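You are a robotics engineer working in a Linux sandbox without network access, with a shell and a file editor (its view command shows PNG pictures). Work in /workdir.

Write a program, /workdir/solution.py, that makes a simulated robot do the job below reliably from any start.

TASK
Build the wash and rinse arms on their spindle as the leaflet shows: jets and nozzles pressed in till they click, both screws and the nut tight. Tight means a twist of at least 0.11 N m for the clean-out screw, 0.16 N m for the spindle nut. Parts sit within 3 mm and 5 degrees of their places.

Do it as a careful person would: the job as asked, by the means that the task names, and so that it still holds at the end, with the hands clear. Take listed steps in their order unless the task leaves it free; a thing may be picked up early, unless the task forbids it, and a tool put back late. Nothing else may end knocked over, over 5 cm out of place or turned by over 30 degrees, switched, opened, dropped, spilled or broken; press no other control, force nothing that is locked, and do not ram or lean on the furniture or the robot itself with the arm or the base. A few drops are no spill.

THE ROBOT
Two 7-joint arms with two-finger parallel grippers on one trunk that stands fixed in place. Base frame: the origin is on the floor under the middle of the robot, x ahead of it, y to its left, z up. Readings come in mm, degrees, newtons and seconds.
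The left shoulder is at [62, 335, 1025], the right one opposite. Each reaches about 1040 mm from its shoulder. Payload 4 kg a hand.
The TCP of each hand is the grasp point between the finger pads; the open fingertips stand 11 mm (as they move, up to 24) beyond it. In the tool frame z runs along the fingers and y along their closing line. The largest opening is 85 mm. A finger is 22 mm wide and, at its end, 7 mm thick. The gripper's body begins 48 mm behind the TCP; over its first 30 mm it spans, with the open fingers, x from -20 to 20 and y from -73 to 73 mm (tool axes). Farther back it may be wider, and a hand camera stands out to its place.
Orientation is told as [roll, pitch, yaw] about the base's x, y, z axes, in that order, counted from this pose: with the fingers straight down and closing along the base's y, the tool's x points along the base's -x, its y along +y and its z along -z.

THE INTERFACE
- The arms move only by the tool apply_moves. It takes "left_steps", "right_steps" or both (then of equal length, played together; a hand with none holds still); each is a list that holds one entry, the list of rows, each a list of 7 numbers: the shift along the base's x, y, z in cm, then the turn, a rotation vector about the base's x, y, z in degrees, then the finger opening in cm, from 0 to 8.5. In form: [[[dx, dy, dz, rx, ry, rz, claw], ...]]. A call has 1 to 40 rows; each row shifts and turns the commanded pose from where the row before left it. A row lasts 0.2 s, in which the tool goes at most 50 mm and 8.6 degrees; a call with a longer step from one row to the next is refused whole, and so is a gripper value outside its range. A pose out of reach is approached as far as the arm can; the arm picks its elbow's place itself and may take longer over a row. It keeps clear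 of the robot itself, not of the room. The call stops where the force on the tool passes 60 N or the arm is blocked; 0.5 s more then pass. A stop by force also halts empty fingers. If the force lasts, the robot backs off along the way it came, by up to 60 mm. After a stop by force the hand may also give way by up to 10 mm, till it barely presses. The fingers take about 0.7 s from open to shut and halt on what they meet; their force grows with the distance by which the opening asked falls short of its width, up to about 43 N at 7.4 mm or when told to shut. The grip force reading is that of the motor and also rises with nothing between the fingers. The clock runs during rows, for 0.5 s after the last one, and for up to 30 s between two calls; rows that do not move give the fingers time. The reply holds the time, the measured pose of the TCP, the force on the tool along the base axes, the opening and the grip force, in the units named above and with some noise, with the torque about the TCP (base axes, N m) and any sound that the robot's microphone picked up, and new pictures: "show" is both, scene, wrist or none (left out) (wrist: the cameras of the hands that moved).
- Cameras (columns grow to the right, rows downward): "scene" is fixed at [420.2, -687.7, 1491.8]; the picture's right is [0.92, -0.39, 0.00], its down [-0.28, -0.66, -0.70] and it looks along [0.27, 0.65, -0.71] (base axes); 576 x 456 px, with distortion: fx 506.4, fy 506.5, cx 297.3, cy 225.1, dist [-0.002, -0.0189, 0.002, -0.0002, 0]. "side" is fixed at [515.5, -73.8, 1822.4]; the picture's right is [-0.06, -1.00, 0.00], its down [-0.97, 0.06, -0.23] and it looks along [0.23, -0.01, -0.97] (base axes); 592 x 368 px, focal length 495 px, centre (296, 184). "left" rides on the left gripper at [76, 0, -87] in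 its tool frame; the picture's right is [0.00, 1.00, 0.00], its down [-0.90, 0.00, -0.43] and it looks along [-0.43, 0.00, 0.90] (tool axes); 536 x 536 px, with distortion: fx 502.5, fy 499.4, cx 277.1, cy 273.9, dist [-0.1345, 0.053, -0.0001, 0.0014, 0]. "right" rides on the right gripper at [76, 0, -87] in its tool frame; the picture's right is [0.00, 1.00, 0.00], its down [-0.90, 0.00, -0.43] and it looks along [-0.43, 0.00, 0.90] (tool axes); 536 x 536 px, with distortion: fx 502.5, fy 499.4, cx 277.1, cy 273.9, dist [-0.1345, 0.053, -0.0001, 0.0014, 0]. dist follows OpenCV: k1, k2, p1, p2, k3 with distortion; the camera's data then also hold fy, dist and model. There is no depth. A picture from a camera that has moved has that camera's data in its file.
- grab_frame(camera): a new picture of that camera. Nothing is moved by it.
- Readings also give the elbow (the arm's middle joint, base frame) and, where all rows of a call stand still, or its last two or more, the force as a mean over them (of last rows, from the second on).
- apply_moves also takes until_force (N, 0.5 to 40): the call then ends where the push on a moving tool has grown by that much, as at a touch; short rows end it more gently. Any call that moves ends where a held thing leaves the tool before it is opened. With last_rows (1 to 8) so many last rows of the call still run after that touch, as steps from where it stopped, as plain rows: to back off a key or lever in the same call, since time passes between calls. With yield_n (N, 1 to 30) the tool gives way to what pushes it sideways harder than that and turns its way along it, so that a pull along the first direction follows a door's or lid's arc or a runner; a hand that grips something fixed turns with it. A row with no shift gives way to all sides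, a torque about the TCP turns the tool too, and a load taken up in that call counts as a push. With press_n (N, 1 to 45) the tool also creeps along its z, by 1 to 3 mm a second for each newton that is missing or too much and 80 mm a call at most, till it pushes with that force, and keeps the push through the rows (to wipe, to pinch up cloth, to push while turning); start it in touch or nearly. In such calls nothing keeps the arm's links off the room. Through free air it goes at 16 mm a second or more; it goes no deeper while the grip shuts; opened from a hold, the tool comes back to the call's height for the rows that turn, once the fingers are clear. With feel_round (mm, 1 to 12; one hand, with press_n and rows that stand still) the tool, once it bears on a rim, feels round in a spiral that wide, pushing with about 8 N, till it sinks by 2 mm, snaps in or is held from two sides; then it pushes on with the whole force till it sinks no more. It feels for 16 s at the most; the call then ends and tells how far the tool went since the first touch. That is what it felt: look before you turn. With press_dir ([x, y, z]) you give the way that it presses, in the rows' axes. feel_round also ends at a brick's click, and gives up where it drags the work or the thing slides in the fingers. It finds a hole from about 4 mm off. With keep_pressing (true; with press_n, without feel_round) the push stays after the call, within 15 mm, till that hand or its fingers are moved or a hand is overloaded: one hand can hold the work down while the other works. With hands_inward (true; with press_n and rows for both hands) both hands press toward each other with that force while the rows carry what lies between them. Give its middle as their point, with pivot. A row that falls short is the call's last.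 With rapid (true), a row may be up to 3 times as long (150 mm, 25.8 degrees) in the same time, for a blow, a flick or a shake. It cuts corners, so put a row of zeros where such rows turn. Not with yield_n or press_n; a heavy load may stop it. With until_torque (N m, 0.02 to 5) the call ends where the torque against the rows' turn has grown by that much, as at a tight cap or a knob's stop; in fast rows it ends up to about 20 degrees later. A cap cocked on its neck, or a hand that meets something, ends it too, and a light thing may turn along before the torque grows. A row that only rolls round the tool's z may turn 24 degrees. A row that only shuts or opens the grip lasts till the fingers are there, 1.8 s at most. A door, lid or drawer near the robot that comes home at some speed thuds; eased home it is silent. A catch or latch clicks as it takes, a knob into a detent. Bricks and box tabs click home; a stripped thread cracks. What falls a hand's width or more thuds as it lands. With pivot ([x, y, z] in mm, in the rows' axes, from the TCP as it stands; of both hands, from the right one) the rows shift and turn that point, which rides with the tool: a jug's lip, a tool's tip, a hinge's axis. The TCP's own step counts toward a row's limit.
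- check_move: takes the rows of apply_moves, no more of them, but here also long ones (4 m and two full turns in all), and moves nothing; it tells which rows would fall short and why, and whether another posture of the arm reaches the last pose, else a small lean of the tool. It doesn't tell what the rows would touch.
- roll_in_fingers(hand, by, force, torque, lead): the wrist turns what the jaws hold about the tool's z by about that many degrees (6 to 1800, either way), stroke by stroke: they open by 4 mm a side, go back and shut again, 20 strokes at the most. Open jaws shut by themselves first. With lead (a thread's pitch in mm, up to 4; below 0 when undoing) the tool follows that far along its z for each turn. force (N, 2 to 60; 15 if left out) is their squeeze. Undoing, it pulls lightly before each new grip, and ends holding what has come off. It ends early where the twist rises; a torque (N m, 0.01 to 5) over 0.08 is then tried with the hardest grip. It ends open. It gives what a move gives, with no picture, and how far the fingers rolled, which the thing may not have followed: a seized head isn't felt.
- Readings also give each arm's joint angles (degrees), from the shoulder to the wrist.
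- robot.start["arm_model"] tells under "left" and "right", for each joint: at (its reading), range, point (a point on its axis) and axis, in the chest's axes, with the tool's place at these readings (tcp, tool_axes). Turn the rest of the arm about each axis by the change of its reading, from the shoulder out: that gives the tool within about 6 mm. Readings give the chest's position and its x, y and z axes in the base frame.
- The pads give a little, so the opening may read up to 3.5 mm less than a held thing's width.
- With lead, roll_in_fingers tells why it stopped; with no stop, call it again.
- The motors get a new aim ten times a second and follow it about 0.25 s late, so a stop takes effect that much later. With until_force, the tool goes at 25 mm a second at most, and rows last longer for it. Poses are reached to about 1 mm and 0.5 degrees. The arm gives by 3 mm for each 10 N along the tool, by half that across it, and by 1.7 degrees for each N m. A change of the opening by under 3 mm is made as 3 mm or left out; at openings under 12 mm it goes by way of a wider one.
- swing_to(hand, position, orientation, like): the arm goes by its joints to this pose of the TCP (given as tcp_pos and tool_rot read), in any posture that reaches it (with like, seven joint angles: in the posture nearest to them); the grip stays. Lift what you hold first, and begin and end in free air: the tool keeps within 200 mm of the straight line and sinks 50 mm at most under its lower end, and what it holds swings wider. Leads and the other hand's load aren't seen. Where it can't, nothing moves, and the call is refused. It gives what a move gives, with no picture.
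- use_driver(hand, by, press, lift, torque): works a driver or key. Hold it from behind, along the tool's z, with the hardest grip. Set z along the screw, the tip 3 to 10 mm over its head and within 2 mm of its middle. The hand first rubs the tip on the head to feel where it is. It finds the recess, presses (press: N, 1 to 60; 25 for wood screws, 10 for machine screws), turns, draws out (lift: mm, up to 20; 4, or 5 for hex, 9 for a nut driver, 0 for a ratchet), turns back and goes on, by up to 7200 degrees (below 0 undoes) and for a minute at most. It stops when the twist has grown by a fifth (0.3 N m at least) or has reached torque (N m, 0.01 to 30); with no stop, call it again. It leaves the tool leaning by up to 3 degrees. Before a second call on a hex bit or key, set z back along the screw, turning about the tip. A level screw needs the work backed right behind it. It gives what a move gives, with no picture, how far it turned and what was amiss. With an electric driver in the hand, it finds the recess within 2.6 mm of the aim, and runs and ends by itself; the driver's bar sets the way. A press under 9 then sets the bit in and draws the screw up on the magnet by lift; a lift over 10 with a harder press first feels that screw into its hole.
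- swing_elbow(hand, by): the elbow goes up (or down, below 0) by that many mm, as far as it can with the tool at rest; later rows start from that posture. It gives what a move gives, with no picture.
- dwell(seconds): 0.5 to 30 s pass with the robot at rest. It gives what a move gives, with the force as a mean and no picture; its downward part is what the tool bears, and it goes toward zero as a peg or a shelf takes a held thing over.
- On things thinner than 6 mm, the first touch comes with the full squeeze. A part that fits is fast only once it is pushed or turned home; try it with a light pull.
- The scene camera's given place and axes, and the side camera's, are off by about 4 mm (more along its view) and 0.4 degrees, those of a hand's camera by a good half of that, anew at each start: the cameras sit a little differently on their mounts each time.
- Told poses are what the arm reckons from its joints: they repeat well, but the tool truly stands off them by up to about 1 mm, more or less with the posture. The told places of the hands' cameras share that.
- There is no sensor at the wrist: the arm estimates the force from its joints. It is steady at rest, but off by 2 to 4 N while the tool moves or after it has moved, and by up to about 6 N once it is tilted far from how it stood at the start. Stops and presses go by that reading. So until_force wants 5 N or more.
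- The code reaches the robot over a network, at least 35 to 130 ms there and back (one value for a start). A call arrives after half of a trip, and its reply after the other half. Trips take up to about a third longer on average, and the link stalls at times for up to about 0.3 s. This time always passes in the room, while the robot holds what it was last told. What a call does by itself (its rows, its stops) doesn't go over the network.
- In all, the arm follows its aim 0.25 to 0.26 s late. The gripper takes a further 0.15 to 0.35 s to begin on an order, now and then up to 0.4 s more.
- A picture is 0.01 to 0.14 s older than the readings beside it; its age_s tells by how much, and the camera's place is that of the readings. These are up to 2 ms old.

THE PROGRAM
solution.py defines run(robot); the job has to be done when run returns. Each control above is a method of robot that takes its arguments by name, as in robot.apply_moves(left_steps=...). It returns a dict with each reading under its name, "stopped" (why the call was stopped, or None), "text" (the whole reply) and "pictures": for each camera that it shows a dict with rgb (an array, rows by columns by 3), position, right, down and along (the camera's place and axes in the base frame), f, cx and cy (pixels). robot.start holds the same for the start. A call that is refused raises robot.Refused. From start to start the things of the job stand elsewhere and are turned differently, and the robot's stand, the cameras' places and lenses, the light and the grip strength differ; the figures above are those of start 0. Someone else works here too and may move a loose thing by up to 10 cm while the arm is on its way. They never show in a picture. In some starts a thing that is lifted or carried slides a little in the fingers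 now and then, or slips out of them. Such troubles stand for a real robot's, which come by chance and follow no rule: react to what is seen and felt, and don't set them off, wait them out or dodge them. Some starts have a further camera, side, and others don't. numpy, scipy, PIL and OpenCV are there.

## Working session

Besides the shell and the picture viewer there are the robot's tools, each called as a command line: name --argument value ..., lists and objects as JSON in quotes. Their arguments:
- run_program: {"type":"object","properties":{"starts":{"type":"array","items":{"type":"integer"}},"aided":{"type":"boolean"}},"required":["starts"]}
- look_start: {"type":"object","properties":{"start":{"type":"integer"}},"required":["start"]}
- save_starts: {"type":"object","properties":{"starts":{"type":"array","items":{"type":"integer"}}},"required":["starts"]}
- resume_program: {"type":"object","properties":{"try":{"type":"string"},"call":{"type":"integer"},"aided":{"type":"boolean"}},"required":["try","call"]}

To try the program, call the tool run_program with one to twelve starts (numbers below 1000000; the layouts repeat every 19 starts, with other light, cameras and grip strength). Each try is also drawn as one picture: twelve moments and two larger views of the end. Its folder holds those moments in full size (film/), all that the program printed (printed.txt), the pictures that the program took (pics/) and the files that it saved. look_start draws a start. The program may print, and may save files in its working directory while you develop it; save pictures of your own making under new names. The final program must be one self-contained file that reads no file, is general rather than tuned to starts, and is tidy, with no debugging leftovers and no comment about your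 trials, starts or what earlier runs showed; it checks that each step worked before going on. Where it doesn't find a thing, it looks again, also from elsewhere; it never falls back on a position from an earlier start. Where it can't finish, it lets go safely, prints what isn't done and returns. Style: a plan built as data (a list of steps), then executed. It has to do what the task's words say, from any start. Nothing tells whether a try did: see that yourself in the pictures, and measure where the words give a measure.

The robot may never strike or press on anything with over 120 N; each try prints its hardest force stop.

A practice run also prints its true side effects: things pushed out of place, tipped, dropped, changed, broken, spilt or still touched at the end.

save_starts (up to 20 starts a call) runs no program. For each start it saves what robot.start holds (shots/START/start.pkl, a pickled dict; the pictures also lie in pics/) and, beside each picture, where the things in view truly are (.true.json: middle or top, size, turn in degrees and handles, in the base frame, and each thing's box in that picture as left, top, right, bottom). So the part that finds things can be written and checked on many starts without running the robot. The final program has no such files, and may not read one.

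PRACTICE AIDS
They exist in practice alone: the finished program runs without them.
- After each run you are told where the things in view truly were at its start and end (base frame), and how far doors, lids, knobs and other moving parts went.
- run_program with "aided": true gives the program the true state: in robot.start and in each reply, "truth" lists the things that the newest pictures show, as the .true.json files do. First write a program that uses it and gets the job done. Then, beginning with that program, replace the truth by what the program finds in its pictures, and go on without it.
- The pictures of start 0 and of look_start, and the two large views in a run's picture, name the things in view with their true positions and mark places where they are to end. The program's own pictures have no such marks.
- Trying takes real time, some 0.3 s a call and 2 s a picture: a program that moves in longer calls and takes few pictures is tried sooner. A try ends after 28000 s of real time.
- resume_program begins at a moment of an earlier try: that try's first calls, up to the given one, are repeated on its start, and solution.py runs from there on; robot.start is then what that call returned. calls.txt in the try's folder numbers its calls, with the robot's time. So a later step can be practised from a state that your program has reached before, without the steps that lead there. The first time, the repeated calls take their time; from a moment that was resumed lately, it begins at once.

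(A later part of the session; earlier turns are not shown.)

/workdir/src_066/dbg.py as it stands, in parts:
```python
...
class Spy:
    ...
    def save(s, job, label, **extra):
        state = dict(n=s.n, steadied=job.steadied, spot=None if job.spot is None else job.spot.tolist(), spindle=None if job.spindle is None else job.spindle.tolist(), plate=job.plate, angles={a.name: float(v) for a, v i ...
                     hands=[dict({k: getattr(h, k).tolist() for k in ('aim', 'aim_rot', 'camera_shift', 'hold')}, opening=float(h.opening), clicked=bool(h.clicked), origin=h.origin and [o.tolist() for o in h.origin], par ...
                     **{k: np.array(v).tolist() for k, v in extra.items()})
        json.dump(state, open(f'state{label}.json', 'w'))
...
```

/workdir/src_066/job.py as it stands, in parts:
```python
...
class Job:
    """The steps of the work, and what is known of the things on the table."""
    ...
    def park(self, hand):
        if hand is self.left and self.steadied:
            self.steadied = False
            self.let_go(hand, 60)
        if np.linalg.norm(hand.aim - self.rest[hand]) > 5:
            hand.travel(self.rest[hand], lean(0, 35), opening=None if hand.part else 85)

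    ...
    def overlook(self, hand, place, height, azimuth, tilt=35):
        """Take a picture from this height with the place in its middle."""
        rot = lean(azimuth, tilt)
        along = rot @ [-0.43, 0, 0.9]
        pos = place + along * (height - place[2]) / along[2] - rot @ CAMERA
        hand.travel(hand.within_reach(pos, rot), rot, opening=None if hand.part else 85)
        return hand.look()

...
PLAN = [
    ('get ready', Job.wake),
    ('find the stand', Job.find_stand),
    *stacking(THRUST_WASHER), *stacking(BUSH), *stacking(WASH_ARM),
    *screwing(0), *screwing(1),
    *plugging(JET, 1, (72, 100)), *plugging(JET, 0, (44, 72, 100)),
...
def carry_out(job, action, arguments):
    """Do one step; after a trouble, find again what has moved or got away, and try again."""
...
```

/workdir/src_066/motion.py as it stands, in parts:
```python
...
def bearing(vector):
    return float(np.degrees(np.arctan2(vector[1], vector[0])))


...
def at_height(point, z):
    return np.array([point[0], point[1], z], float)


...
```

```bash
cd /workdir && sed -n 800,1160p solution.py
```

```text
    def sight_spindle(self, view):
        """Measure the spindle's place anew in a close picture."""
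        place, angle, score = view.fit(STAND.marks, at_height(self.spindle, STAND.top), self.plate, reach=6, swing=3, step=1.0)
        tip, _, tip_score = view.fit(TIP_MARKS, at_height(self.spindle, SPINDLE_TIP), reach=4.5, step=0.4, hide=False)
        if tip_score < 0.3 or score < 0.15:
            raise Moved('the stand is not where it was')
        self.spindle = tip

    def sight_plate(self, view):
        """See that the stand is still there."""
        place, angle, score = view.fit(STAND.outline, at_height(self.spindle, STAND.top), self.plate, reach=6, swing=4, step=1.0)
        if score < STAND.clear:
            raise Moved('the stand is not where it was')
        self.plate = angle

    def sight_arm(self, view, arm):
        """Note where an arm on the spindle points."""
        _, angle, score = view.fit(arm.outline, at_height(self.spindle, arm.seated), self.angles[arm], reach=3, swing=90, step=1.2)
        if score < 0.25:
            raise Moved(f'the {arm.name} is not to be seen on the spindle')
        self.angles[arm] += wrap(angle - self.angles[arm], 180)

    def sight_arms(self, view):
        """Note where the arms point. The wash arm cannot be measured while the rinse arm lies over it."""
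        for arm in reversed(self.angles):
            if all(abs(wrap(self.angles[arm] - angle, 180)) > 15 for upper, angle in self.angles.items() if upper.bar > arm.bar):
                self.sight_arm(view, arm)

    def survey(self):
        """Look at the stand from above and note where its arms point."""
        self.park(self.left)
        view = self.overlook(self.right, at_height(self.spindle, 850), 1150, bearing(self.spindle - self.right.shoulder))
        self.sight_plate(view)
        self.sight_arms(view)

    def find(self, hand, part):
        """Look over the hand's mat for a part of this kind. Gives its top's place and its angle."""
        if hand.ready is not None:
            place, hand.ready = hand.ready, None
            return place, 0.0
        for offset in ([0, 0, 0], [50, -45, -30], [-40, 45, 0]):
            hand.travel(self.rest[hand] + offset, lean(0, 35), opening=85)
            found = hand.look().search(part, part.top, on_mat=True)
            hand.others = [place for place, _, _ in found[1:]]
            if found:
                return found[0][:2]
        raise Lost(hand, part, 'is not on its mat')

    # ---- taking and holding

    def take(self, hand, part):
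        """Pick a part off its mat, unless the hand has it already."""
        if hand.part is part:
            return
        place, angle = self.find(hand, part)
        rot = lean(0, part.tilt)
        if isinstance(part, Arm):
            rot = hub_grips(hand, part, place - UP * part.middle, spin(angle), (part.skew,), (part.tilt,))[0][3]
        hand.origin = place, rot
        hand.travel(at_height(place, 797) - toe(rot, part.diameter), rot, opening=part.diameter + 10)
        view = hand.look()
        place, angle, score = view.fit(part.marks, place, angle, reach=5, swing=2 * isinstance(part, Arm), step=0.5)
        if score < part.clear * 0.8 or view.tinted(part.tint, place + part.face).mean() < part.share / 2:
            raise Lost(hand, part, 'is not where it was seen')
        if place[2] == part.top:
            hand.seats.append([*place[:2], MAT + 8, min(part.diameter / 2, 11)])
        self.grasp(hand, part, place, part.grip_place(place, rot), rot, part.grip + 4)
        self.check_hold(hand)

    def grasp(self, hand, part, point, pos, rot, height):
        """Come down to this pose, gently from that height on, shut the fingers on the part at the point and lift it."""
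        hand.go((pos + way_out(rot) * height, rot, 15))
        if not hand.move((pos, rot, 4), until_force=9) and hand.pos[2] > pos[2] + 2:
            hand.go((hand.pos + UP * 40, None, 20))
            raise Lost(hand, part, 'does not go between the fingers')
        hand.part, hand.hold, hand.origin = part, (point - hand.pos) @ hand.rot * [1, 0, 1], (point, rot)
        hand.go(opening=0)
        hand.go((pos + UP * 14, rot, 4), (pos + UP * 45, rot, 16))
        self.check_width(hand)

    def check_width(self, hand):
        if abs(hand.width + 0.6 - hand.part.diameter) > 2.5:
            part = hand.part
            self.put_back(hand)
            raise Lost(hand, part, 'does not sit in the fingers')

    def check_hold(self, hand, view=None):
        """See that the part is still in the fingers, and how it sits there."""
        part = hand.part
        self.check_width(hand)
        view = view or hand.look()
        top, _, score = view.fit(part.rims, hand.held_top(), reach=3, step=0.4)
        slid, _, slid_score = view.fit(part.rims, hand.held_top(), reach=4.8, rise=6, step=0.6)
        if slid_score > score + 0.08:
            top, score = slid, slid_score
        if score >= part.clear * 0.7:
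            hand.hold = (top - hand.pos) @ hand.rot

    def let_go(self, hand, rise, wider=10):
        hand.part = None
        hand.go(opening=hand.width + wider)
        hand.go((hand.aim + UP * 12, None, 6), (hand.aim + UP * rise, None, 25))

    def put_back(self, hand):
        """Set what the hand holds down where it was taken."""
        if hand.part and hand.width > 5:
            place, rot = hand.origin
            hand.travel(hand.carrying(place + UP * 40, rot), rot)
            self.lower(hand, place[2], 4)
        self.let_go(hand, 40)

    # ---- a part that got away

    def recover(self, hand, part):
        """Find a part that got away, and handle it till it is upright: on the table, or an arm in the hand."""
        if hand.part:
            self.put_back(hand)
        for _ in range(4):
            hand.rise()
            hand.swing(self.rest[hand], lean(0, 35))
            self.park(self.other(hand))
            if self.right_arm(hand, part) if isinstance(part, Arm) else self.right_round_part(hand, part):
                hand.astray, self.tried = None, []
                return
        raise Trouble(f'the {part.name} does not stand up')

    def built(self):
        """The spindle and the arms on it, as posts."""
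        return [[*self.spindle[:2], NUT.seated + 3, 30]] + [[*(self.spindle + heading(angle) * radius)[:2], arm.seated + 15, 22]
                                                        for arm, angle in self.angles.items() for radius in range(-126, 127, 21)]

    def hunt(self, hand, part):
        """Look for a part, farther and farther from where it last was. Yields each likely place, an angle and three pictures of it."""
        last, seen = at_height(hand.origin[0], MAT), []
        known = [(place - UP * part.height / 3, part.diameter / 2 + 5) for place in hand.others]
        known += [(np.array([x, y, top - 25]), radius + 15) for x, y, top, radius in self.built()] + [(at_height(self.spindle, 790), 45)]
        centres = sorted(grid([640, 800], self.rest[hand][1] + np.array([-230, 0, 230]), [MAT]), key=lambda centre: gap(centre, last))
        for centre in [last, *centres]:
            view = self.overlook(hand, centre, 1130, bearing(centre - hand.shoulder))
            likely = view.bars(part, known) if isinstance(part, Arm) else view.blobs(part, known)
            for place, angle in sorted(likely, key=lambda item: gap(item[0], last)):
                if 525 < place[0] < 940 and all(gap(place, other) > 12 for other in seen):
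                    seen.append(place)
                    azimuth = bearing(place - hand.shoulder)
                    yield place, angle, [self.overlook(hand, place + spin(azimuth) @ offset, 1060, azimuth)
                                         for offset in ([17, 105, 0], [-100, 0, 0], [17, -105, 0])]
        if self.angles:     # it may lie under the lowest arm
            self.make_way(self.spindle + heading(self.angles[WASH_ARM]))
        raise Trouble(f'the {part.name} is not to be found')

    def make_way(self, place):
        """Turn the arms on the spindle away from a place near it."""
        if gap(place, self.spindle) < 190:
            for arm in reversed(self.angles):
                self.turn(arm, bearing(place - self.spindle) + 90, 30, 180)

    def surroundings(self, hand, stray):
        """Look over the hand's mat. Gives what stands there as posts, and bare spots on the table."""
        self.park(hand)
        view = hand.look()
        posts = hand.seats + self.built()
        for part in KITS[hand.side]:
            posts += [[*place, part.diameter / 2] for place, _, _ in view.search(part, part.top, on_mat=True) if gap(place, stray) > 14]
        places = grid(np.arange(570, 800, 10), self.rest[hand][1] + np.arange(-200, 201, 10), [TABLE])
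        discs = places[:, None] + np.vstack([circle(size, count=16)[:, :3] for size in (20, 50, 80)])
        bare = (view.in_sight(discs) & view.tinted('pale', discs)).mean(axis=1)
        spots = []
        for index in np.argsort(np.linalg.norm(places - self.rest[hand], axis=1) / 2000 - bare):
            if not spots or bare[index] > 0.9 and all(gap(places[index], spot) > 60 for spot in spots):
                spots.append(places[index])
        return posts, spots

    def seize(self, hand, ways):
        """Lift a part in the first of these ways that is in reach and has not failed before, and give that way.

        A way begins with the shape between the fingers, a point of it, the TCP's place and the tool's axes.
        """
        for way in ways:
            shape, point, pos, rot = way[:4]
            mark = pos - rot[:, 2] * 100
            if all(gap(mark, other) > 12 for other in self.tried) and hand.get_over(pos, rot):
                self.tried.append(mark)
                hand.go((pos + way_out(rot) * 60, rot, 35), opening=shape.diameter + 8)
                self.grasp(hand, shape, point, pos, rot, 30)
                hand.rise()
                return way
        self.tried = []
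        raise Trouble(f'the {hand.astray.name} lies where the fingers cannot take it')

    def set_down(self, hand, spots, depth, rots, posts, load=np.zeros((0, 3))):
        """Bring the held point down to this height over a spot, with the first tool axes that keep hand and load clear of the posts."""
        points = np.vstack([hand_points(hand.part.diameter), hand.hold + load])
        for rot, spot in itertools.product(rots, spots):
            pos = hand.carrying(spot + UP * depth, rot)
            if clearance(pos + points @ rot.T, posts) > 8 and hand.get_over(pos, rot):
                hand.origin, self.tried = (spot + UP * depth, rot), []
                hand.go((pos + UP * 12, rot, 30))
                self.check_width(hand)
                self.lower(hand, spot[2] + depth - 4, 1.5, limit=5)
                return
        raise Trouble(f'the hand finds no way to set the {hand.part.name} down')

    def right_round_part(self, hand, part):
        """True if a round part stands upright. If not, take it and set it on the bare table, upright if one turn of the hand can do that."""
        for place, _, views in self.hunt(hand, part):
            middle, axis, shows = locate(views, part, place)
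            if shows > 0.14:
                break
        around = at_height(middle, MAT) + grid(*[np.arange(-32, 33, 4)] * 2)
        mat = around[views[1].tinted('purple', around)]
        on_mat = np.linalg.norm(mat - middle, axis=1).min(initial=99) < 20 and gap(mat.mean(axis=0), middle) < 13
        floor = MAT if on_mat or middle[2] - part.depth(axis) > MAT - 2 else TABLE
        middle, axis = at_rest(part, middle, axis, floor)
        hand.origin = middle, hand.rot
        self.make_way(middle)
        if axis[2] < -0.988:
            hand.ready = middle - axis * part.middle
            return True
        posts, spots = self.surroundings(hand, middle)
        posts = np.array(posts + [[*point, 3] for point in mat if floor == TABLE])
        ways = regrips(hand, part, middle, axis, floor, posts)
        if abs(axis[2]) < 0.1:      # a lying part can be taken end to end as well, like a disc on its edge
            ways += regrips(hand, part.stand_in(part.height, 4), middle + axis * (part.height / 2 - part.middle), np.cross(UP, axis), floor, posts, 4)
        ways.sort(key=lambda way: way[-1])
        shape, *_, tilt, goal, _ = self.seize(hand, ways[:60])
        turns = (0, 30, -30, 60, -60, 90, -90) + (120, -120, 150, -150, 180) * (goal == 0)
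        self.set_down(hand, spots, shape.depth(lean(0, goal)[:, 2]), [lean(turn + 180 * (goal < 0), tilt) for turn in turns], posts)
        self.let_go(hand, 30)
        return False

    def right_arm(self, hand, arm):
        """Take an arm by its hub. True if it is upright; if not, set it on the bare table, rolled so far that it tips toward its foot."""
        for place, angle, views in self.hunt(hand, arm):
            _, middle, (roll, pitch, yaw), shows = locate_arm(views, arm, place, angle)
            if shows > 0.14 and middle[2] - arm.depth(attitude(roll, pitch, yaw)[:, 2]) > TABLE - 5:
                break
        hand.origin, side = (middle, hand.rot), 90 * round(wrap(roll) / 90)
        flat = attitude(roll - side, pitch, yaw)
        self.make_way(middle)
        if side == 0:
            self.seize(hand, hub_grips(hand, arm, middle, flat, (arm.skew, 0), (arm.tilt,)))
            return True
        posts, spots = self.surroundings(hand, middle)
        shape = arm.stand_in(arm.height, arm.diameter) if abs(side) == 90 else arm.stand_in(arm.diameter, arm.height)
        _, top, _, rot = self.seize(hand, hub_grips(hand, shape, middle, flat, (0,), (15, 25)))
        hand.hold, grip = hand.hold + (middle - top) @ rot, flat.T @ rot
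        rolls = [-60 * np.sign(side)] if abs(side) == 90 else [-60, 60]
        rots = sorted((attitude(roll, 0, turn) @ grip for roll in rolls for turn in range(0, 360, 15)), key=lambda rot: -rot[0, 2])
        bar = grid(np.linspace(-1, 1, 21), [-1, 1], [-1, 1]) * arm.box / 2 @ attitude(side, 0, 0).T @ grip
        self.set_down(hand, spots, arm.depth(attitude(side + rolls[0], 0, 0)[:, 2]), rots, np.array(posts), bar)
        hand.part = None
        hand.go(opening=hand.width + 6)
        hand.go((hand.aim + heading(bearing(way_out(hand.rot))) * 30 + UP * 4, None, 5))      # the upper finger tips it
        return False

    # ---- rings and arms

    def over_spindle(self, hand, aside=0.0):
        """Bring the held part right over the spindle's tip. A closed one is held aside for the look."""
        part = hand.part
        self.park(self.other(hand))
        azimuth = bearing(self.spindle - hand.shoulder)
        rot = lean(azimuth, part.tilt)
        for _ in range(4):
            expected = at_height(self.spindle, SPINDLE_TIP + 12 + part.height)
            hand.travel(hand.carrying(expected - heading(azimuth) * aside, rot), rot)
            view = hand.look()
            self.check_hold(hand, view)
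            self.sight_spindle(view)
            if gap(self.spindle, hand.held_top() + heading(azimuth) * aside) < 2:
                hand.settle(hand.carrying(at_height(self.spindle, SPINDLE_TIP + 4 + part.height), rot), rot, 0.5)
                return
        raise Trouble(f'the {part.name} does not come over the spindle')

    def lower(self, hand, z, step, limit=8):
        """Lower the held part till its top is at height z or it bears on something. Gives how far it is short."""
        for _ in range(6):
            before = hand.held_top()[2]
            arrived = hand.move((hand.aim + UP * (z - before), None, step), until_force=limit)
            if arrived or hand.held_top()[2] > before - 1 or hand.held_top()[2] < z + 2.5:
                break
        return hand.held_top()[2] - z

    def feel_in(self, hand, radius, force=6):
        """Feel round with the held part till it drops into its place."""
        hand.play([np.zeros(6)] * 3, press_n=force, press_dir=[0, 0, -1], feel_round=radius)
        hand.aim, hand.aim_rot, hand.stopped = hand.pos, hand.rot, None

    def ease_over(self, hand, edge):
        """Lower the held part slowly past an edge at this height. Where it touches, lift it and try a little aside."""
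        self.lower(hand, edge + hand.part.height + 7, 5)
        over, rot = hand.pos, hand.aim_rot
        for aside in [np.zeros(3), *(heading(angle) * radius for radius in (1.6, 3.0) for angle in range(0, 360, 60))]:
            hand.settle(over + aside, rot, 0.3)
            passed = hand.move((hand.aim - UP * 16, None, 1), until_force=5)
            if passed or hand.pos[2] < over[2] - 13:
                return True
            hand.move((at_height(hand.aim, over[2]), None, 4))
        return False

    def slide_down(self, hand):
        """Lower the held part along the spindle. True once it is on its seat."""
        part = hand.part
        if part is WASH_ARM and not self.ease_over(hand, BUSH.seated):
            return False
        for _ in range(3):
            short = self.lower(hand, part.seated - 1.5, 5) - 1.5
            if short < 4.5:
                return True
            self.feel_in(hand, 3)
        return False

    def stack(self, part):
        """Slide a ring or an arm down the spindle."""
        hand = self.left
        self.take(hand, part)
        self.over_spindle(hand)
        if not self.slide_down(hand):
            hand.go((at_height(hand.aim, CRUISE - 20), None, 15))
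            raise Trouble(f'the {part.name} does not go down the spindle')
        self.let_go(hand, 955 - hand.aim[2])

    def see_stacked(self, part):
        """See that a ring or an arm lies on its seat."""
        seat = at_height(self.spindle, part.seated)
        view = self.overlook(self.left, seat, 1130, bearing(self.spindle - self.left.shoulder))
        self.sight_plate(view)
        if isinstance(part, Arm):
            self.angles[part] = self.working_angle(part)
            self.sight_arm(view, part)
        elif view.fit(part.rims, seat, reach=2)[2] < 0.28:
            raise Trouble(f'the {part.name} is not to be seen on its seat')

    # ---- turning the arms

    def working_angle(self, arm):
        """Where a half of this arm points while the right hand fills its holes."""
        return bearing(self.right.shoulder - self.spindle) if arm is WASH_ARM else -62.0

    def least_tilt(self, hand, places, azimuth):
        """The most upright pose in which the shut fingertips reach all these places."""
        for tilt in range(10, 50, 5):
            rot = lean(azimuth, tilt)
            if all(hand.span(place - toe(rot, 0), rot) < LONGEST_SPAN - 8 for place in places):
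                break
        return rot

    def push_round(self, arm, by):
        """Push an arm round with the right hand's fingertips, by this angle or as far as one push takes it."""
        hand, way, radius, before = self.right, np.sign(by), 100.0, self.angles[arm]
        toward = bearing(hand.shoulder - self.spindle)
        start = toward + way * ((way * (before - toward) + 85) % 180 - 85)
        by = way * min(abs(by) + self.shortfall, 115 - way * (start - toward))
        z = arm.bar - 12

        def lead(angle):
            across = np.radians(angle - toward)
            return np.degrees(np.arcsin((12 * abs(np.sin(across)) + 7.5 * abs(np.cos(across)) + arm.breadth / 2) / radius))

        first, last = start - way * (lead(start) + 7), start + by - way * lead(start + by)
```

```bash
cd /workdir && sed -n 1160,1491p solution.py
```

```text
        first, last = start - way * (lead(start) + 7), start + by - way * lead(start + by)
        slow = way * max(way * last - 8, way * first)
        angles = [*np.arange(first, slow, way * 4), *np.arange(slow, last, way * 1.2), last]
        places = [at_height(self.spindle, z) + heading(angle) * radius + heading(toward) * 8 for angle in angles]
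        rot = self.least_tilt(hand, places, toward + 180)
        path = [place - toe(rot, 0) for place in places]
        self.park(self.left)
        hand.travel(path[0] + UP * (NUT.seated + 8 - z), rot, opening=0)
        if hand.move((path[0], rot, 5), until_force=9):
            hand.move(*[(pos, rot, 45) for pos in path[1:]], until_force=14)
            self.angles[arm] += by
        back = -way * heading(bearing(hand.pos + toe(rot, 0) - self.spindle) + 90) * 5
        hand.go((hand.aim + back, None, 5), (at_height(hand.aim + back, 945), None, 20))
        self.survey()
        self.shortfall = self.shortfall + 2 if abs(self.angles[arm] - before) < 1 else 0.0

    def turn(self, arm, angle, tolerance, period=360):
        """Turn an arm till its first half points that way (with a period of 180, either half)."""
        for _ in range(7):
            if abs(wrap(angle - self.angles[arm], period)) <= tolerance:
                return
            self.push_round(arm, wrap(angle - self.angles[arm], period))
        raise Trouble(f'the {arm.name} does not turn as it should')

    def present(self, arm, half):
        self.turn(arm, self.working_angle(arm) - 180 * half, 10)

    # ---- screws, jets and nozzles

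    def over_hole(self, part, half, radius):
        """Bring the held part right over its hole. Gives the hole's place."""
        hand, arm = self.right, part.arm
        azimuth = bearing(self.spindle - hand.shoulder)
        if arm is RINSE_ARM:
            azimuth = bearing(self.spindle + heading(self.working_angle(arm)) * radius - hand.shoulder)
        rot = lean(azimuth, part.tilt)
        nadir = (rot @ (CAMERA - hand.hold)) * [1, 1, 0]
        for _ in range(3):
            outward = heading(self.angles[arm] + 180 * half)
            hole = at_height(self.spindle, arm.bar) + outward * radius
            pos = hand.carrying(hole + UP * (32 + part.height) - nadir, rot)
            hand.travel(pos, rot, height=pos[2] if hand.aim[1] < self.spindle[1] - 130 else CRUISE)
            view = hand.look()
            self.check_hold(hand, view)
            hub, angle, score = view.fit(arm.marks, at_height(self.spindle, arm.seated), self.angles[arm], reach=2.5, swing=12, step=0.8)
            guess = at_height(hub, arm.bar) + heading(angle + 180 * half) * radius
            hole, _, hole_score = view.fit(part.hole, guess, reach=2, step=0.3)
            if score < 0.2 or hole_score < 0.2:
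                raise Moved(f'the hole for the {part.name} is not to be seen')
            self.angles[arm] = angle
            if gap(hole, view.eye) < 10:
                hand.go((hand.carrying(hole + UP * (24 + part.height), rot), rot, 20))
                hand.settle(hand.carrying(hole + UP * (5 + part.height), rot), rot, 0.3)
                return hole
        raise Trouble(f'the {part.name} does not come over its hole')

    def enter(self, part, half, radius):
        """Set a part from the mat into its hole, as deep as it goes freely."""
        hand, arm = self.right, part.arm
        if not hand.part:
            self.present(arm, half)
        if arm is WASH_ARM:
            self.park(self.left)
        elif not self.steadied:
            self.steady(arm, 1 - half)
        self.take(hand, part)
        hole = self.over_hole(part, half, radius)
        hand.clicked = False
        expected = arm.bar + part.height - part.free - arm.dip * radius
        hand.move((hand.aim + UP * (expected - 3 - hand.held_top()[2]), None, 2))
        short = hand.held_top()[2] - expected
        if short > part.doubt:      # it may be standing on the rim, with the arm tipped under it
            self.feel_in(hand, max(2, part.diameter / 9), force=9)
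        if hand.held_top()[2] - expected > part.leeway:
            self.reject(part, 'does not enter its hole')
        self.spot = at_height(hole, part.seated) + heading(self.angles[arm] + 180 * half)

    def reject(self, part, why):
        """Take a screw, jet or nozzle back to the mat, to be gripped anew."""
        self.spot = None
        self.right.go((self.right.aim + UP * 40, None, 8))
        self.put_back(self.right)
        raise Lost(self.right, part, why)

    def press(self, hand, most):
        """Press down in steps, keeping over the spot, till it clicks or the force is reached. Then ease off."""
        start, total, spot = hand.aim, np.zeros(3), self.spot
        down = -UP - hand.rot[:, 2] * [0.5, 0.5, 0]     # a leaning hand creeps forward under load
        while not (hand.clicked or hand.stopped) and hand.force[2] < min(most, 26) and total[2] > -40 and hand.held_top()[2] > spot[2] - 14:
            mend = np.clip(hand.force * 0.3 - (hand.held_top() - spot) * 1.5, -2, 2) * [1, 1, 0]
            hand.play([np.concatenate([down * 4 + mend, np.zeros(3)])])
            total = total + down * 4 + mend
        hand.aim = hand.pos if hand.stopped else start + total
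        if not hand.clicked and 22 < hand.force[2] < most - 8:
            hand.play([np.zeros(6)] * 25, press_n=most, press_dir=unit(total).tolist())
            hand.aim, hand.aim_rot = hand.pos, hand.rot
        hand.move((at_height(start, hand.pos[2] + 1), None, 8))

    def push_home(self, part, radius, ahead):
        """See where a jet or nozzle stands in its hole, and press it with the shut fingertips, this far ahead of its middle."""
        hand = self.right
        azimuth = bearing(hand.rot[:, 0])
        rot = self.least_tilt(hand, [self.spot], azimuth)
        hand.go((at_height(self.spot - rot @ CAMERA, self.spot[2] + 52), rot, 25))
        top, _, score = hand.look().fit(part.rims, self.spot + UP * 2, reach=4, step=0.4)
        if score >= part.clear:
            self.spot = at_height(top, part.seated)
        spot, dip = self.spot, part.arm.dip * radius
        hand.hold = np.array([-8.5 - ahead, 0, finger_end(0)])
        hand.go((hand.carrying(spot + UP * 26, rot), rot, 20), (hand.carrying(spot + UP * 14, rot), rot, 6), opening=0)
        hand.move((hand.carrying(spot - UP * (1 + dip)), None, 2))
        self.press(hand, 45)
        gone = hand.held_top()[2] < spot[2] - 6 - dip and score < part.clear
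        hand.go((hand.aim + UP * 30, None, 10))
        if gone and not hand.clicked:
            self.spot = None
            raise Lost(hand, part, 'has left its hole')

    def withdraw(self, part):
        """Draw a jet or a nozzle out of its hole again."""
        hand = self.right
        origin, azimuth, top = hand.origin, bearing(hand.rot[:, 0]), self.spot + UP * 3
        rot, self.spot = lean(azimuth, part.tilt), None
        hand.go(opening=part.diameter + 10)
        self.grasp(hand, part, top, part.grip_place(top, rot), rot, part.grip + 12)
        hand.origin = origin
        self.check_hold(hand)

    def plug(self, part, half, radius):
        """Set a jet or a nozzle into its hole and press it till it clicks: in the grip, then with the shut fingertips."""
        hand = self.right
        if self.spot is None:
            self.enter(part, half, radius)
        if hand.part:
            self.press(hand, 26)
            if not hand.clicked:
                self.check_hold(hand)
                if gap(hand.held_top(), self.spot) > 3.5:
                    self.reject(part, 'has tipped in the fingers')
            self.let_go(hand, 30, wider=16)
        for ahead in (0, -2.5, 2):
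            if not hand.clicked:
                self.push_home(part, radius, ahead)
        if not hand.clicked:
            self.withdraw(part)
            self.reject(part, 'does not click')
        self.spot = None

    def steady(self, arm, half):
        """Hold a half of the arm with the left hand, so that it stays put."""
        hand = self.left
        self.park(self.right)
        for height in (57, 32):
            angle = self.angles[arm] + 180 * half
            rot = lean(angle + 180, 35)
            grasp = at_height(self.spindle, arm.bar - 11) + heading(angle) * 85 - toe(rot, arm.breadth)
            hand.travel(grasp + UP * height, rot, opening=arm.breadth + 24)
            hub, angle, score = hand.look().fit(arm.marks, at_height(self.spindle, arm.seated), self.angles[arm], reach=2.5, swing=8, step=0.8)
            if score < 0.25:
                raise Moved(f'the {arm.name} is not where it was')
            self.angles[arm] = angle
        rot = lean(angle + 180 * half + 180, 35)
        grasp = at_height(hub, arm.bar - 11) + heading(angle + 180 * half) * 85 - toe(rot, arm.breadth)
        hand.move((grasp, rot, 5), until_force=8)
        self.steadied = True
        hand.go(opening=0)
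        if abs(hand.width - arm.breadth) > 3:
            self.park(hand)
            raise Trouble(f'the {arm.name} is not in the fingers')

    def stand_back(self):
        self.park(self.right)
        self.park(self.left)

    def screw_in(self, half):
        """Stand a screw in its hole, take it from straight above and turn it tight."""
        hand = self.right
        if self.spot is None:
            self.enter(SCREW, half, 126)
        hand.part = None
        hand.go(opening=SCREW.diameter + 12)
        rot = lean(bearing(self.spindle - hand.shoulder), 0)
        hand.go((self.spot - UP * 10 - toe(rot, SCREW.diameter), rot, 5))
        for _ in range(3):
            hand.call('roll_in_fingers', by=1440, force=15, torque=0.25, lead=SCREW.pitch)
            if hand.stopped:
                break
        tight, gone = 'twist' in (hand.stopped or ''), hand.width < SCREW.diameter / 2 or 'hold nothing' in hand.reply['text']
        hand.opening = hand.width
        hand.go((hand.aim + UP * 70, None, 20))
        self.unwind(hand)
        if gone:
            self.spot = None
            raise Lost(hand, SCREW, 'has left its hole')
        if not tight:
            raise Trouble('the clean-out screw does not get tight')
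        self.spot = None

    def unwind(self, hand):
        """Roll the tool about its own axis till the last joint is near its middle."""
        by = hand.reply[hand.side + '_joint angles'][6] * (-1 if hand.side == 'left' else 1)
        count = int(abs(by) // 22 + 1)
        hand.play([np.concatenate([np.zeros(3), hand.rot[:, 2] * by / count])] * count)
        hand.aim, hand.aim_rot = hand.pos, hand.rot

    # ---- the nut

    def set_nut(self):
        """Set the nut on the spindle's stud, down to where its thread begins."""
        hand = self.left
        self.take(hand, NUT)
        self.over_spindle(hand, aside=32)
        short = self.lower(hand, NUT.seated, 2, limit=6)
        if short > NUT.thread + 3.5:
            self.feel_in(hand, 3)
        if abs(hand.held_top()[2] - NUT.seated - NUT.thread) > 3.5:
            hand.go((hand.aim + UP * 40, None, 10))
            raise Trouble('the spindle nut does not go onto its stud')
        hand.part = None

    def tighten_nut(self):
        """Turn the nut down, stroke by stroke, till two strokes near its seat have ended on a rising twist."""
        hand = self.left
        top, middle = hand.held_top(), bearing(self.spindle - hand.shoulder)

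        def pose(angle, sunk=0.0):
            rot = lean(angle, NUT.tilt)
            return hand.carrying(top - UP * sunk, rot), rot

        def stroke(to, pitch):
            start = bearing(hand.aim_rot[:, 0])
            angles = np.linspace(start, to, int(abs(to - start) / 8) + 2)[1:]
            return [(*pose(angle, (start - angle) / 360 * pitch), 45) for angle in angles]

        half = max([10] + [a for a in range(15, 65, 5) if hand.span(*pose(middle + a)) < LONGEST_SPAN - 5])
        stops, home = 0, top[2] - NUT.thread
        while stops < 2 and top[2] > NUT.seated - 5:
            start = bearing(hand.rot[:, 0])
            hand.move(*stroke(middle - half, NUT.pitch), until_torque=0.6 if top[2] > home - 0.3 else 0.4)
            top = top - UP * max(start - bearing(hand.rot[:, 0]), 10) / 360 * NUT.pitch
            if hand.stopped and top[2] < NUT.seated + 4:
                stops += 1
            if stops < 2:
                hand.go(opening=NUT.diameter + 8)
                hand.go(*stroke(middle + half, 0))
                hand.go(opening=0)
        self.let_go(hand, 50)
        self.park(hand)
        if stops < 2:
            raise Failure('the spindle nut does not get tight')

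    def swing_clear(self):
        self.turn(RINSE_ARM, self.working_angle(WASH_ARM), 25, 180)

    def line_up(self):
        """Turn both arms along the stand's plate, as the leaflet shows them: the lower one first, with the upper across it."""
        self.survey()
        for _ in range(7):
            by = wrap(self.plate - self.angles[WASH_ARM], 180)
            middle = self.angles[WASH_ARM] + by / 2 - np.sign(by) * 18
            self.turn(RINSE_ARM, middle + 90, max(8, 50 - abs(by) / 2), 180)
            by = wrap(self.plate - self.angles[WASH_ARM], 180)
            if abs(by) <= 2.5:
                return self.turn(RINSE_ARM, self.plate, 2.5, 180)
            self.push_round(WASH_ARM, by)
        raise Trouble('the arms do not line up')


def stacking(part):
    return [(f'slide the {part.name} down the spindle', Job.stack, part),
            (f'see the {part.name} on its seat', Job.see_stacked, part)]


def screwing(half):
    return [('turn a clean-out screw tight into the wash arm', Job.screw_in, half),
            ('see where the wash arm points', Job.survey)]


def plugging(part, half, radii):
    return [(f'press a {part.name} into the {part.arm.name} till it clicks', Job.plug, part, half, radius) for radius in radii]


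PLAN = [
    ('get ready', Job.wake),
    ('find the stand', Job.find_stand),
    *stacking(THRUST_WASHER), *stacking(BUSH), *stacking(WASH_ARM),
    *screwing(0), *screwing(1),
    *plugging(JET, 1, (72, 100)), *plugging(JET, 0, (44, 72, 100)),
    *plugging(JET, 1, (44,)),       # last, to rock the arm level again after the pushes on its other half
    *stacking(SPACER), *stacking(RINSE_ARM),
    *plugging(NOZZLE, 0, (58, 112)), ('let go of the rinse arm', Job.stand_back),
    *plugging(NOZZLE, 1, (58, 112)), ('let go of the rinse arm', Job.stand_back),
    ('swing the rinse arm clear of the mat', Job.swing_clear),
    *stacking(TOP_WASHER),
    ('set the spindle nut on', Job.set_nut),
    ('turn the spindle nut tight', Job.tighten_nut),
    ('line up the arms', Job.line_up),
    ('take the hands clear', Job.stand_back),
]


def carry_out(job, action, arguments):
    """Do one step; after a trouble, find again what has moved or got away, and try again."""
    moved = False
    for attempt in range(ATTEMPTS):
        try:
            if moved:
                job.find_stand()
                moved = False
            for hand in (job.right, job.left):
                if hand.astray:
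                    job.recover(hand, hand.astray)
            return action(job, *arguments)
        except Trouble as trouble:
            moved |= isinstance(trouble, Moved)
            if attempt == ATTEMPTS - 1:
                raise


def run(robot):
    job = Job(robot)
    for number, (name, action, *arguments) in enumerate(PLAN):
        try:
            carry_out(job, action, arguments)
        except (Trouble, Failure, robot.Refused) as trouble:
            print(f'Stopped, because {trouble}. Not done:', *(step[0] for step in PLAN[number:]), sep='\n- ')
            for hand in (job.right, job.left):
                with contextlib.suppress(Trouble, robot.Refused):
                    job.put_back(hand)
                    job.park(hand)
            return
    print('The arms are built.')
```

```bash
cd /workdir && cat src/e15.py && cat build.py && cat src/dbg.py && cat seat2.py && cat vt.py
```

```text
def drop(robot, job, part, rng):
    hand = job.left
    job.take(hand, part)
    mode = rng.choice(['travel', 'roll', 'roll'] if isinstance(part, Arm) else ['travel'])
    k = int(rng.choice([1, 2, 3, 3, 4, 4, 5]))
    if mode == 'roll':
        bar = heading(bearing(hand.rot[:, 0]))
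        bar = bar * np.sign(bar[1]) * rng.choice([-1, -1, 1])
        rot = Rotation.from_rotvec(bar * rng.uniform(45, 70), degrees=True).as_matrix() @ hand.rot
        if not hand.reaches(hand.pos, rot): rot = Rotation.from_rotvec(-bar * np.sign(bar[1]) * 60, degrees=True).as_matrix() @ hand.rot
        hand.move((hand.aim + UP * 40, None, 20), (hand.aim + UP * 45 + [-30, 0, 0], rot, 20))
        hand.part = None
        hand.move((hand.aim - hand.rot[:, 2] * 60, None, 15), opening=hand.width + 6)
    else:
        azimuth = bearing(job.spindle - hand.shoulder); rot = lean(azimuth, part.tilt)
        real = hand.play
        def play(rows, **o):
            st = hand.steps(rows[:k + 3])
            for r in st['left_steps'][0][k:]: r[6] = part.diameter / 10 + 0.5
            hand.part = None; hand.opening = part.diameter + 5
            hand.read(robot.apply_moves(**st)); hand.aim, hand.aim_rot = hand.pos, hand.rot
            raise Trouble('dropped')
        hand.play = play
        try: hand.travel(hand.carrying(at_height(job.spindle, SPINDLE_TIP + 12 + part.height), rot), rot)
        except Trouble: pass
        hand.play = real
    log('DROPPED', part.name, mode, k)
    Lost(hand, part, 'dropped')

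def experiment(robot, job):
    rng = np.random.default_rng(int(abs(robot.start['left_tcp_pos'][0] * 10 + robot.start['right_tcp_pos'][1] * 77)))
    steps = [PLAN[k] for k in (0, 1, 2, 3, 4, 5, 6, 7, 18, 19, 20, 21, 28, 29, 30, 31, 32)]
    first = STATE.get('step', 0) if STATE else 0
    for k, (name, action, *arguments) in enumerate(steps):
        if k < first: continue
        log(f'=== {k} {name} call {robot.n}')
        try:
            part = NUT if action is Job.set_nut else arguments[0] if action is Job.stack else None
            if part in (WASH_ARM, RINSE_ARM, NUT) and not (STATE and k == first and job.left.astray):
                drop(robot, job, part, rng)
            robot.save(job, f'{k:02d}', step=k)
            carry_out(job, action, arguments)
        except (Trouble, Failure, robot.Refused) as t:
            print('stopped at', k, name, t); log('STOPPED', t); return
    print('done')
"""python build.py dev [first last [run]] | final"""
import sys,json,re
src=lambda n: open(f'src/{n}.py').read()
body=src('motion')+src('vision')+src('parts')
if sys.argv[1]=='dev':
    first,last=(int(a) for a in sys.argv[2:4]) if len(sys.argv)>2 else (0,99)
    state=json.load(open(f'runs/{sys.argv[4]}/state{first:02d}.json')) if len(sys.argv)>4 else None
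    text=body+f'FIRST, LAST, STATE = {first}, {last}, {state!r}\n'+src('dbg')+src('job')
    if state: print('resume at call',state['n'])
elif sys.argv[1]=='exp':
    state=json.load(open(f'runs/{sys.argv[3]}/state{sys.argv[4]}.json')) if len(sys.argv)>3 else None
    text=body+f'FIRST, LAST, STATE = 0, 99, {state!r}\n'+src('dbg')+src('job')+'\n'+src(sys.argv[2])+'''

def run(robot):
    robot = Spy(robot); job = Job(robot); STATE and robot.restore(job); experiment(robot, job)
'''
    if state: print('resume at call',state['n'])
else:
    text=''.join(l for l in (body+src('job')).splitlines(True) if not l.rstrip().endswith('#D'))
compile(text,'solution.py','exec'); open('solution.py','w').write(text)


# ---- development only
import pickle, time, json
_log = open('log.txt', 'w', buffering=1)
def log(*a): print(*a, file=_log)
class Spy:
    def __init__(s, robot):
        s._r = robot; s.start = robot.start; s.Refused = robot.Refused; s.n = 0; s.tag = ''; s.t0 = time.time(); s.truth = robot.start.get('truth'); s.last = robot.start; s.known = {}
        s.note(s.truth)
    def note(s, truth):
        for t in truth or []: s.known[t['name']] = t
    def __getattr__(s, name):
        def f(**kw):
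            r = getattr(s._r, name)(**kw); s.n += 1
            if r.get('truth') is not None: s.truth = r['truth']; s.note(s.truth)
            if name != 'grab_frame' and name != 'check_move': s.last = r
            sides = [kw['hand']] if 'hand' in kw else [k[:-6] for k in kw if k.endswith('_steps')]
            opt = {k: (np.round(v, 1).tolist() if not isinstance(v, (str, float, int)) else v) for k, v in kw.items() if not k.endswith('_steps') and k not in ('hand', 'show', 'like')}
            rows = [len(kw[k][0]) for k in kw if k.endswith('_steps')]
            skip = ('joint angles', 'elbow', 'chest', 'tcp_pos', 'tool_rot', 'ft_force', 'torque:', 'grip_width', 'gripper_force', 'clock', 'joints allow', 'mean force', 'stopped', 'stops so far')
            if name not in ('grab_frame', 'check_move'):
                for h in sides:
                    log(f" {s.n} {h[0]} {name[:4] if name != 'apply_moves' else rows[0]} {opt or ''} {r[h+'_tcp_pos']} {r[h+'_tool_rot']} F{r[h+'_ft_force']} Tz{r[h+'_torque'][2]} w{r[h+'_grip_width']} t{r['clock']}/{time.time()-s.t0:.0f}",
                          '|'.join(l[:120] for l in r['text'].split('\n') if not any(k in l[:32] for k in skip)), ('STOP ' + r['stopped'][-70:][:50] if 'as much as was asked' not in r['stopped'] else 'TOUCH') if r['stopped'] else '')
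            for cam, p in (r.get('pictures') or {}).items():
                q = dict(p); q['png'] = cv2.imencode('.png', q.pop('rgb')[..., ::-1])[1].tobytes()
                q['state'] = {k: v for k, v in s.last.items() if k not in ('pictures', 'truth', 'arm_model')}; q['truth'] = r.get('truth'); q['cam'] = cam
                pickle.dump(q, open(f'p{s.n:03d}_{cam[0]}_{s.tag}.pkl', 'wb'))
            return r
        return f
    def show(s, *names, near=None):
        for n in names:
            ts = [t for t in s.truth or [] if n in t['name']]
            if near is not None and ts: ts = [min(ts, key=lambda t: gap(t['centre'], near))]
            for t in ts: log('    TRUE', t['name'], t['centre'], t['yaw'], t['tilt'], t['foot_top_z'])
    def restore(s, job):
        job.spindle, job.plate = np.array(STATE['spindle']), STATE['plate']
        job.angles = {a: STATE['angles'][a.name] for a in (WASH_ARM, RINSE_ARM) if a.name in STATE['angles']}
        for h, d in zip((job.left, job.right), STATE['hands']):
            h.aim, h.aim_rot, h.camera_shift, h.hold = (np.array(d[k]) for k in ('aim', 'aim_rot', 'camera_shift', 'hold'))
            h.opening = d['opening']; h.part = next((p for p in globals().values() if isinstance(p, Part) and p.name == d['part']), None)
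        s.n = STATE['n']
        job.steadied, job.spot = STATE.get('steadied', False), None if STATE.get('spot') is None else np.array(STATE['spot'])
        for h, d in zip((job.left, job.right), STATE['hands']):
            h.clicked = d.get('clicked', False); h.origin = tuple(np.array(o) for o in d['origin']) if d.get('origin') else h.origin; h.others = [np.array(o) for o in d.get('others', [])]; h.seats = [o for o in d.get('seats', []) if len(o) == 4]; h.astray = next((p for p in globals().values() if isinstance(p, Part) and p.name == d.get('astray')), None)
    def save(s, job, label, **extra):
        state = dict(n=s.n, steadied=job.steadied, spot=None if job.spot is None else job.spot.tolist(), spindle=None if job.spindle is None else job.spindle.tolist(), plate=job.plate, angles={a.name: float(v) for a, v in job.angles.items()},
                     hands=[dict({k: getattr(h, k).tolist() for k in ('aim', 'aim_rot', 'camera_shift', 'hold')}, opening=float(h.opening), clicked=bool(h.clicked), origin=h.origin and [o.tolist() for o in h.origin], part=h.part and h.part.name, others=[o.tolist() for o in h.others], seats=np.array(h.seats).tolist(), astray=h.astray and h.astray.name) for h in (job.left, job.right)],
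                     **{k: np.array(v).tolist() for k, v in extra.items()})
        json.dump(state, open(f'state{label}.json', 'w'))
    def skip(s, job, number, name):
        fresh = s.start['clock'] < 1
        if (number < FIRST and not fresh) or number > LAST + 1: return True
        if number == FIRST and STATE and not fresh: s.restore(job)
        s.save(job, f'{number:02d}')
        log(f'=== {number} {name} call {s.n} t={s.last["clock"]}')
        return number > LAST
from vt import *
num=lambda f:int(os.path.basename(f)[1:].split('_')[0])
order=[THRUST_WASHER,BUSH,WASH_ARM,SPACER,RINSE_ARM,TOP_WASHER]
R={p.name:([],[]) for p in order}
runs=[r for r in sorted(glob.glob('runs/0[456]*')) if len(glob.glob(r+'/p*_placed.pkl'))==6]
print(len(runs))
for run in runs[::2]:
    RUN(run); st=json.load(open(sorted(glob.glob(f'{run}/state*.json'))[-1])); sp=np.array(st['spindle'])
    vs=[V(L(f)) for f in sorted(glob.glob(run+'/p*_placed.pkl'),key=num)]
    before=[V(L(sorted(glob.glob(run+'/p*_stand.pkl'),key=num)[0]))]+vs[:-1]
    for p,v,b in zip(order,vs,before):
        for k,w in enumerate((v,b)):
            seat=at_height(sp,p.seated); pl,_,s=w.fit(p.rims,seat,reach=2)
            ring=circle(p.diameter-3,-1,count=24); near=ring[ring[:,3:]@unit((w.eye-seat)*[1,1,0])>0,:3]
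            wall=circle(p.diameter,-p.height/2,count=24); wall=wall[wall[:,3:]@unit((w.eye-seat)*[1,1,0])>0.5,:3]
            if isinstance(p,Arm): R[p.name][k].append((w.fit(p.outline,seat,0,reach=3,swing=90,step=1.2)[2],0))
            else: R[p.name][k].append((w.tinted(p.tint,seat+near).mean(),w.tinted(p.tint,seat+wall).mean()))
for n,(a,b) in R.items():
    a,b=np.array(a),np.array(b); f=lambda x:np.quantile(x,[0,.1,.5,.9,1]).round(2).tolist()
    print(n,'\n  there',f(a[:,0]),f(a[:,1]),'\n  not  ',f(b[:,0]),f(b[:,1]))

sheet([draw(v,at_height(sp,p.seated)+p.rims[:,:3],half=70) for p,v in zip(order,vs)],3,400)
from dev import *
import types
src=''.join(open(f'src/{n}.py').read() for n in ('motion','vision','parts'))
exec(src)
SH={}
def hand_of(q):
    s=q['cam']; st=q['state']; h=types.SimpleNamespace()
    h.pos=np.array(st[s+'_tcp_pos'],float); h.rot=Rotation.from_euler('xyz',st[s+'_tool_rot'],degrees=True).as_matrix()@np.diag([-1.,1,-1]); h.width=st[s+'_grip_width']
    h.part=None; h.camera_shift=SH.get((os.path.dirname(q['file']),s),np.zeros(3)); return h
def V(q): return View(q,hand_of(q))
def draw(v,pts,c=None,half=None,zoom=6,col=(0,255,0)):
    u,r=v.project(pts)
    if c is None: cu,cr=(u.min()+u.max())/2,(r.min()+r.max())/2
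    else: cu,cr=[float(a) for a in v.project(np.array(c,float))]
    if half is None: half=max(u.max()-u.min(),r.max()-r.min())/2+8
    z=400/(2*half); M=np.array([[z,0,200-z*cu],[0,z,200-z*cr]])
    im=cv2.warpAffine(v.rgb,M,(400,400),flags=cv2.INTER_CUBIC).clip(0,255).astype(np.uint8)
    for a,b in zip(u,r): cv2.circle(im,(int(round(200+z*(a-cu))),int(round(200+z*(b-cr)))),1,col,-1)
    return im
RUNS=sorted(glob.glob('runs/01[34]_start*'),key=lambda s:int(s.split('start')[1]))
def Q(run,tag): return G(f'{run}/p*_{tag}.pkl')[0]
def calib(q):
    v=View(q,types.SimpleNamespace(**{**hand_of(q).__dict__,'camera_shift':np.zeros(3)}))
    p,a,s=v.fit(turned(pad_marks(85.2),v.rot),v.tcp,reach=8,rise=9,step=1.0,hide=False); return (v.tcp-p)@v.rot
if os.path.exists('v/sh.pkl'): SH.update(pickle.load(open('v/sh.pkl','rb')))
else:
    for run in RUNS:
        for s in ('left','right'): SH[run,s]=np.mean([calib(Q(run,s[0]+t)) for t in ('_survey','_survey2')],0)
    pickle.dump(SH,open('v/sh.pkl','wb'))
import json
def RUN(run):
    st=json.load(open(sorted(glob.glob(f'{run}/state*.json'))[-1]))
    for s,h in zip(('left','right'),st['hands']): SH[run,s]=np.array(h['camera_shift'])
    return run
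```

```bash
cd /workdir && cat > src/e16.py <<'EOF'
def experiment(robot, job):
    steps = [PLAN[k] for k in (0, 1, 2, 3, 4, 5, 6, 7, 18, 19, 20, 21, 28, 29, 30)]
    def oblique(part, tag):
        robot.tag = tag
        job.park(job.right)
        job.overlook(job.left, at_height(job.spindle, part.seated), 1100, bearing(job.spindle - job.left.shoulder), tilt=60)
        robot.tag = ''
    for k, (name, action, *arguments) in enumerate(steps):
        log(f'=== {k} {name} call {robot.n}')
        try:
            if action is Job.stack: oblique(arguments[0], 'before')
            robot.save(job, f'{k:02d}', step=k)
            carry_out(job, action, arguments)
            if action is Job.stack: oblique(arguments[0], 'after')
        except (Trouble, Failure, robot.Refused) as t:
            print('stopped at', k, name, t); log('STOPPED', t); return
    print('done')
EOF
python build.py exp e16; grep -n "def see_stacked" -A 16 src/job.py; grep -n "def stack" -A 14 src/job.py
```

```text
425:    def see_stacked(self, part):
426-        """See that a ring or an arm lies on its seat."""
427-        self.robot.tag = 'placed'  #D
428-        seat = at_height(self.spindle, part.seated)
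429-        view = self.overlook(self.left, seat, 1130, bearing(self.spindle - self.left.shoulder))
430-        self.robot.show(part.name, 'stand')  #D
431-        self.sight_plate(view)
432-        if isinstance(part, Arm):
433-            self.angles[part] = self.working_angle(part)
434-            self.sight_arm(view, part)
435-        elif view.fit(part.rims, seat, reach=2)[2] < 0.28:
436-            raise Trouble(f'the {part.name} is not to be seen on its seat')
437-        log('seen', part.name, view.fit(part.rims, seat, reach=2)[2])  #D
438-
439-    # ---- turning the arms
440-
441-    def working_angle(self, arm):
415:    def stack(self, part):
416-        """Slide a ring or an arm down the spindle."""
417-        hand = self.left
418-        self.take(hand, part)
419-        self.over_spindle(hand)
420-        if not self.slide_down(hand):
421-            hand.go((at_height(hand.aim, CRUISE - 20), None, 15))
422-            raise Trouble(f'the {part.name} does not go down the spindle')
423-        self.let_go(hand, 955 - hand.aim[2])
424-
425-    def see_stacked(self, part):
426-        """See that a ring or an arm lies on its seat."""
427-        self.robot.tag = 'placed'  #D
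428-        seat = at_height(self.spindle, part.seated)
429-        view = self.overlook(self.left, seat, 1130, bearing(self.spindle - self.left.shoulder))
--
755:def stacking(part):
756-    return [(f'slide the {part.name} down the spindle', Job.stack, part),
757-            (f'see the {part.name} on its seat', Job.see_stacked, part)]
758-
759-
760-def screwing(half):
761-    return [('turn a clean-out screw tight into the wash arm', Job.screw_in, half),
762-            ('see where the wash arm points', Job.survey)]
763-
764-
765-def plugging(part, half, radii):
766-    return [(f'press a {part.name} into the {part.arm.name} till it clicks', Job.plug, part, half, radius) for radius in radii]
767-
768-
769-PLAN = [
```

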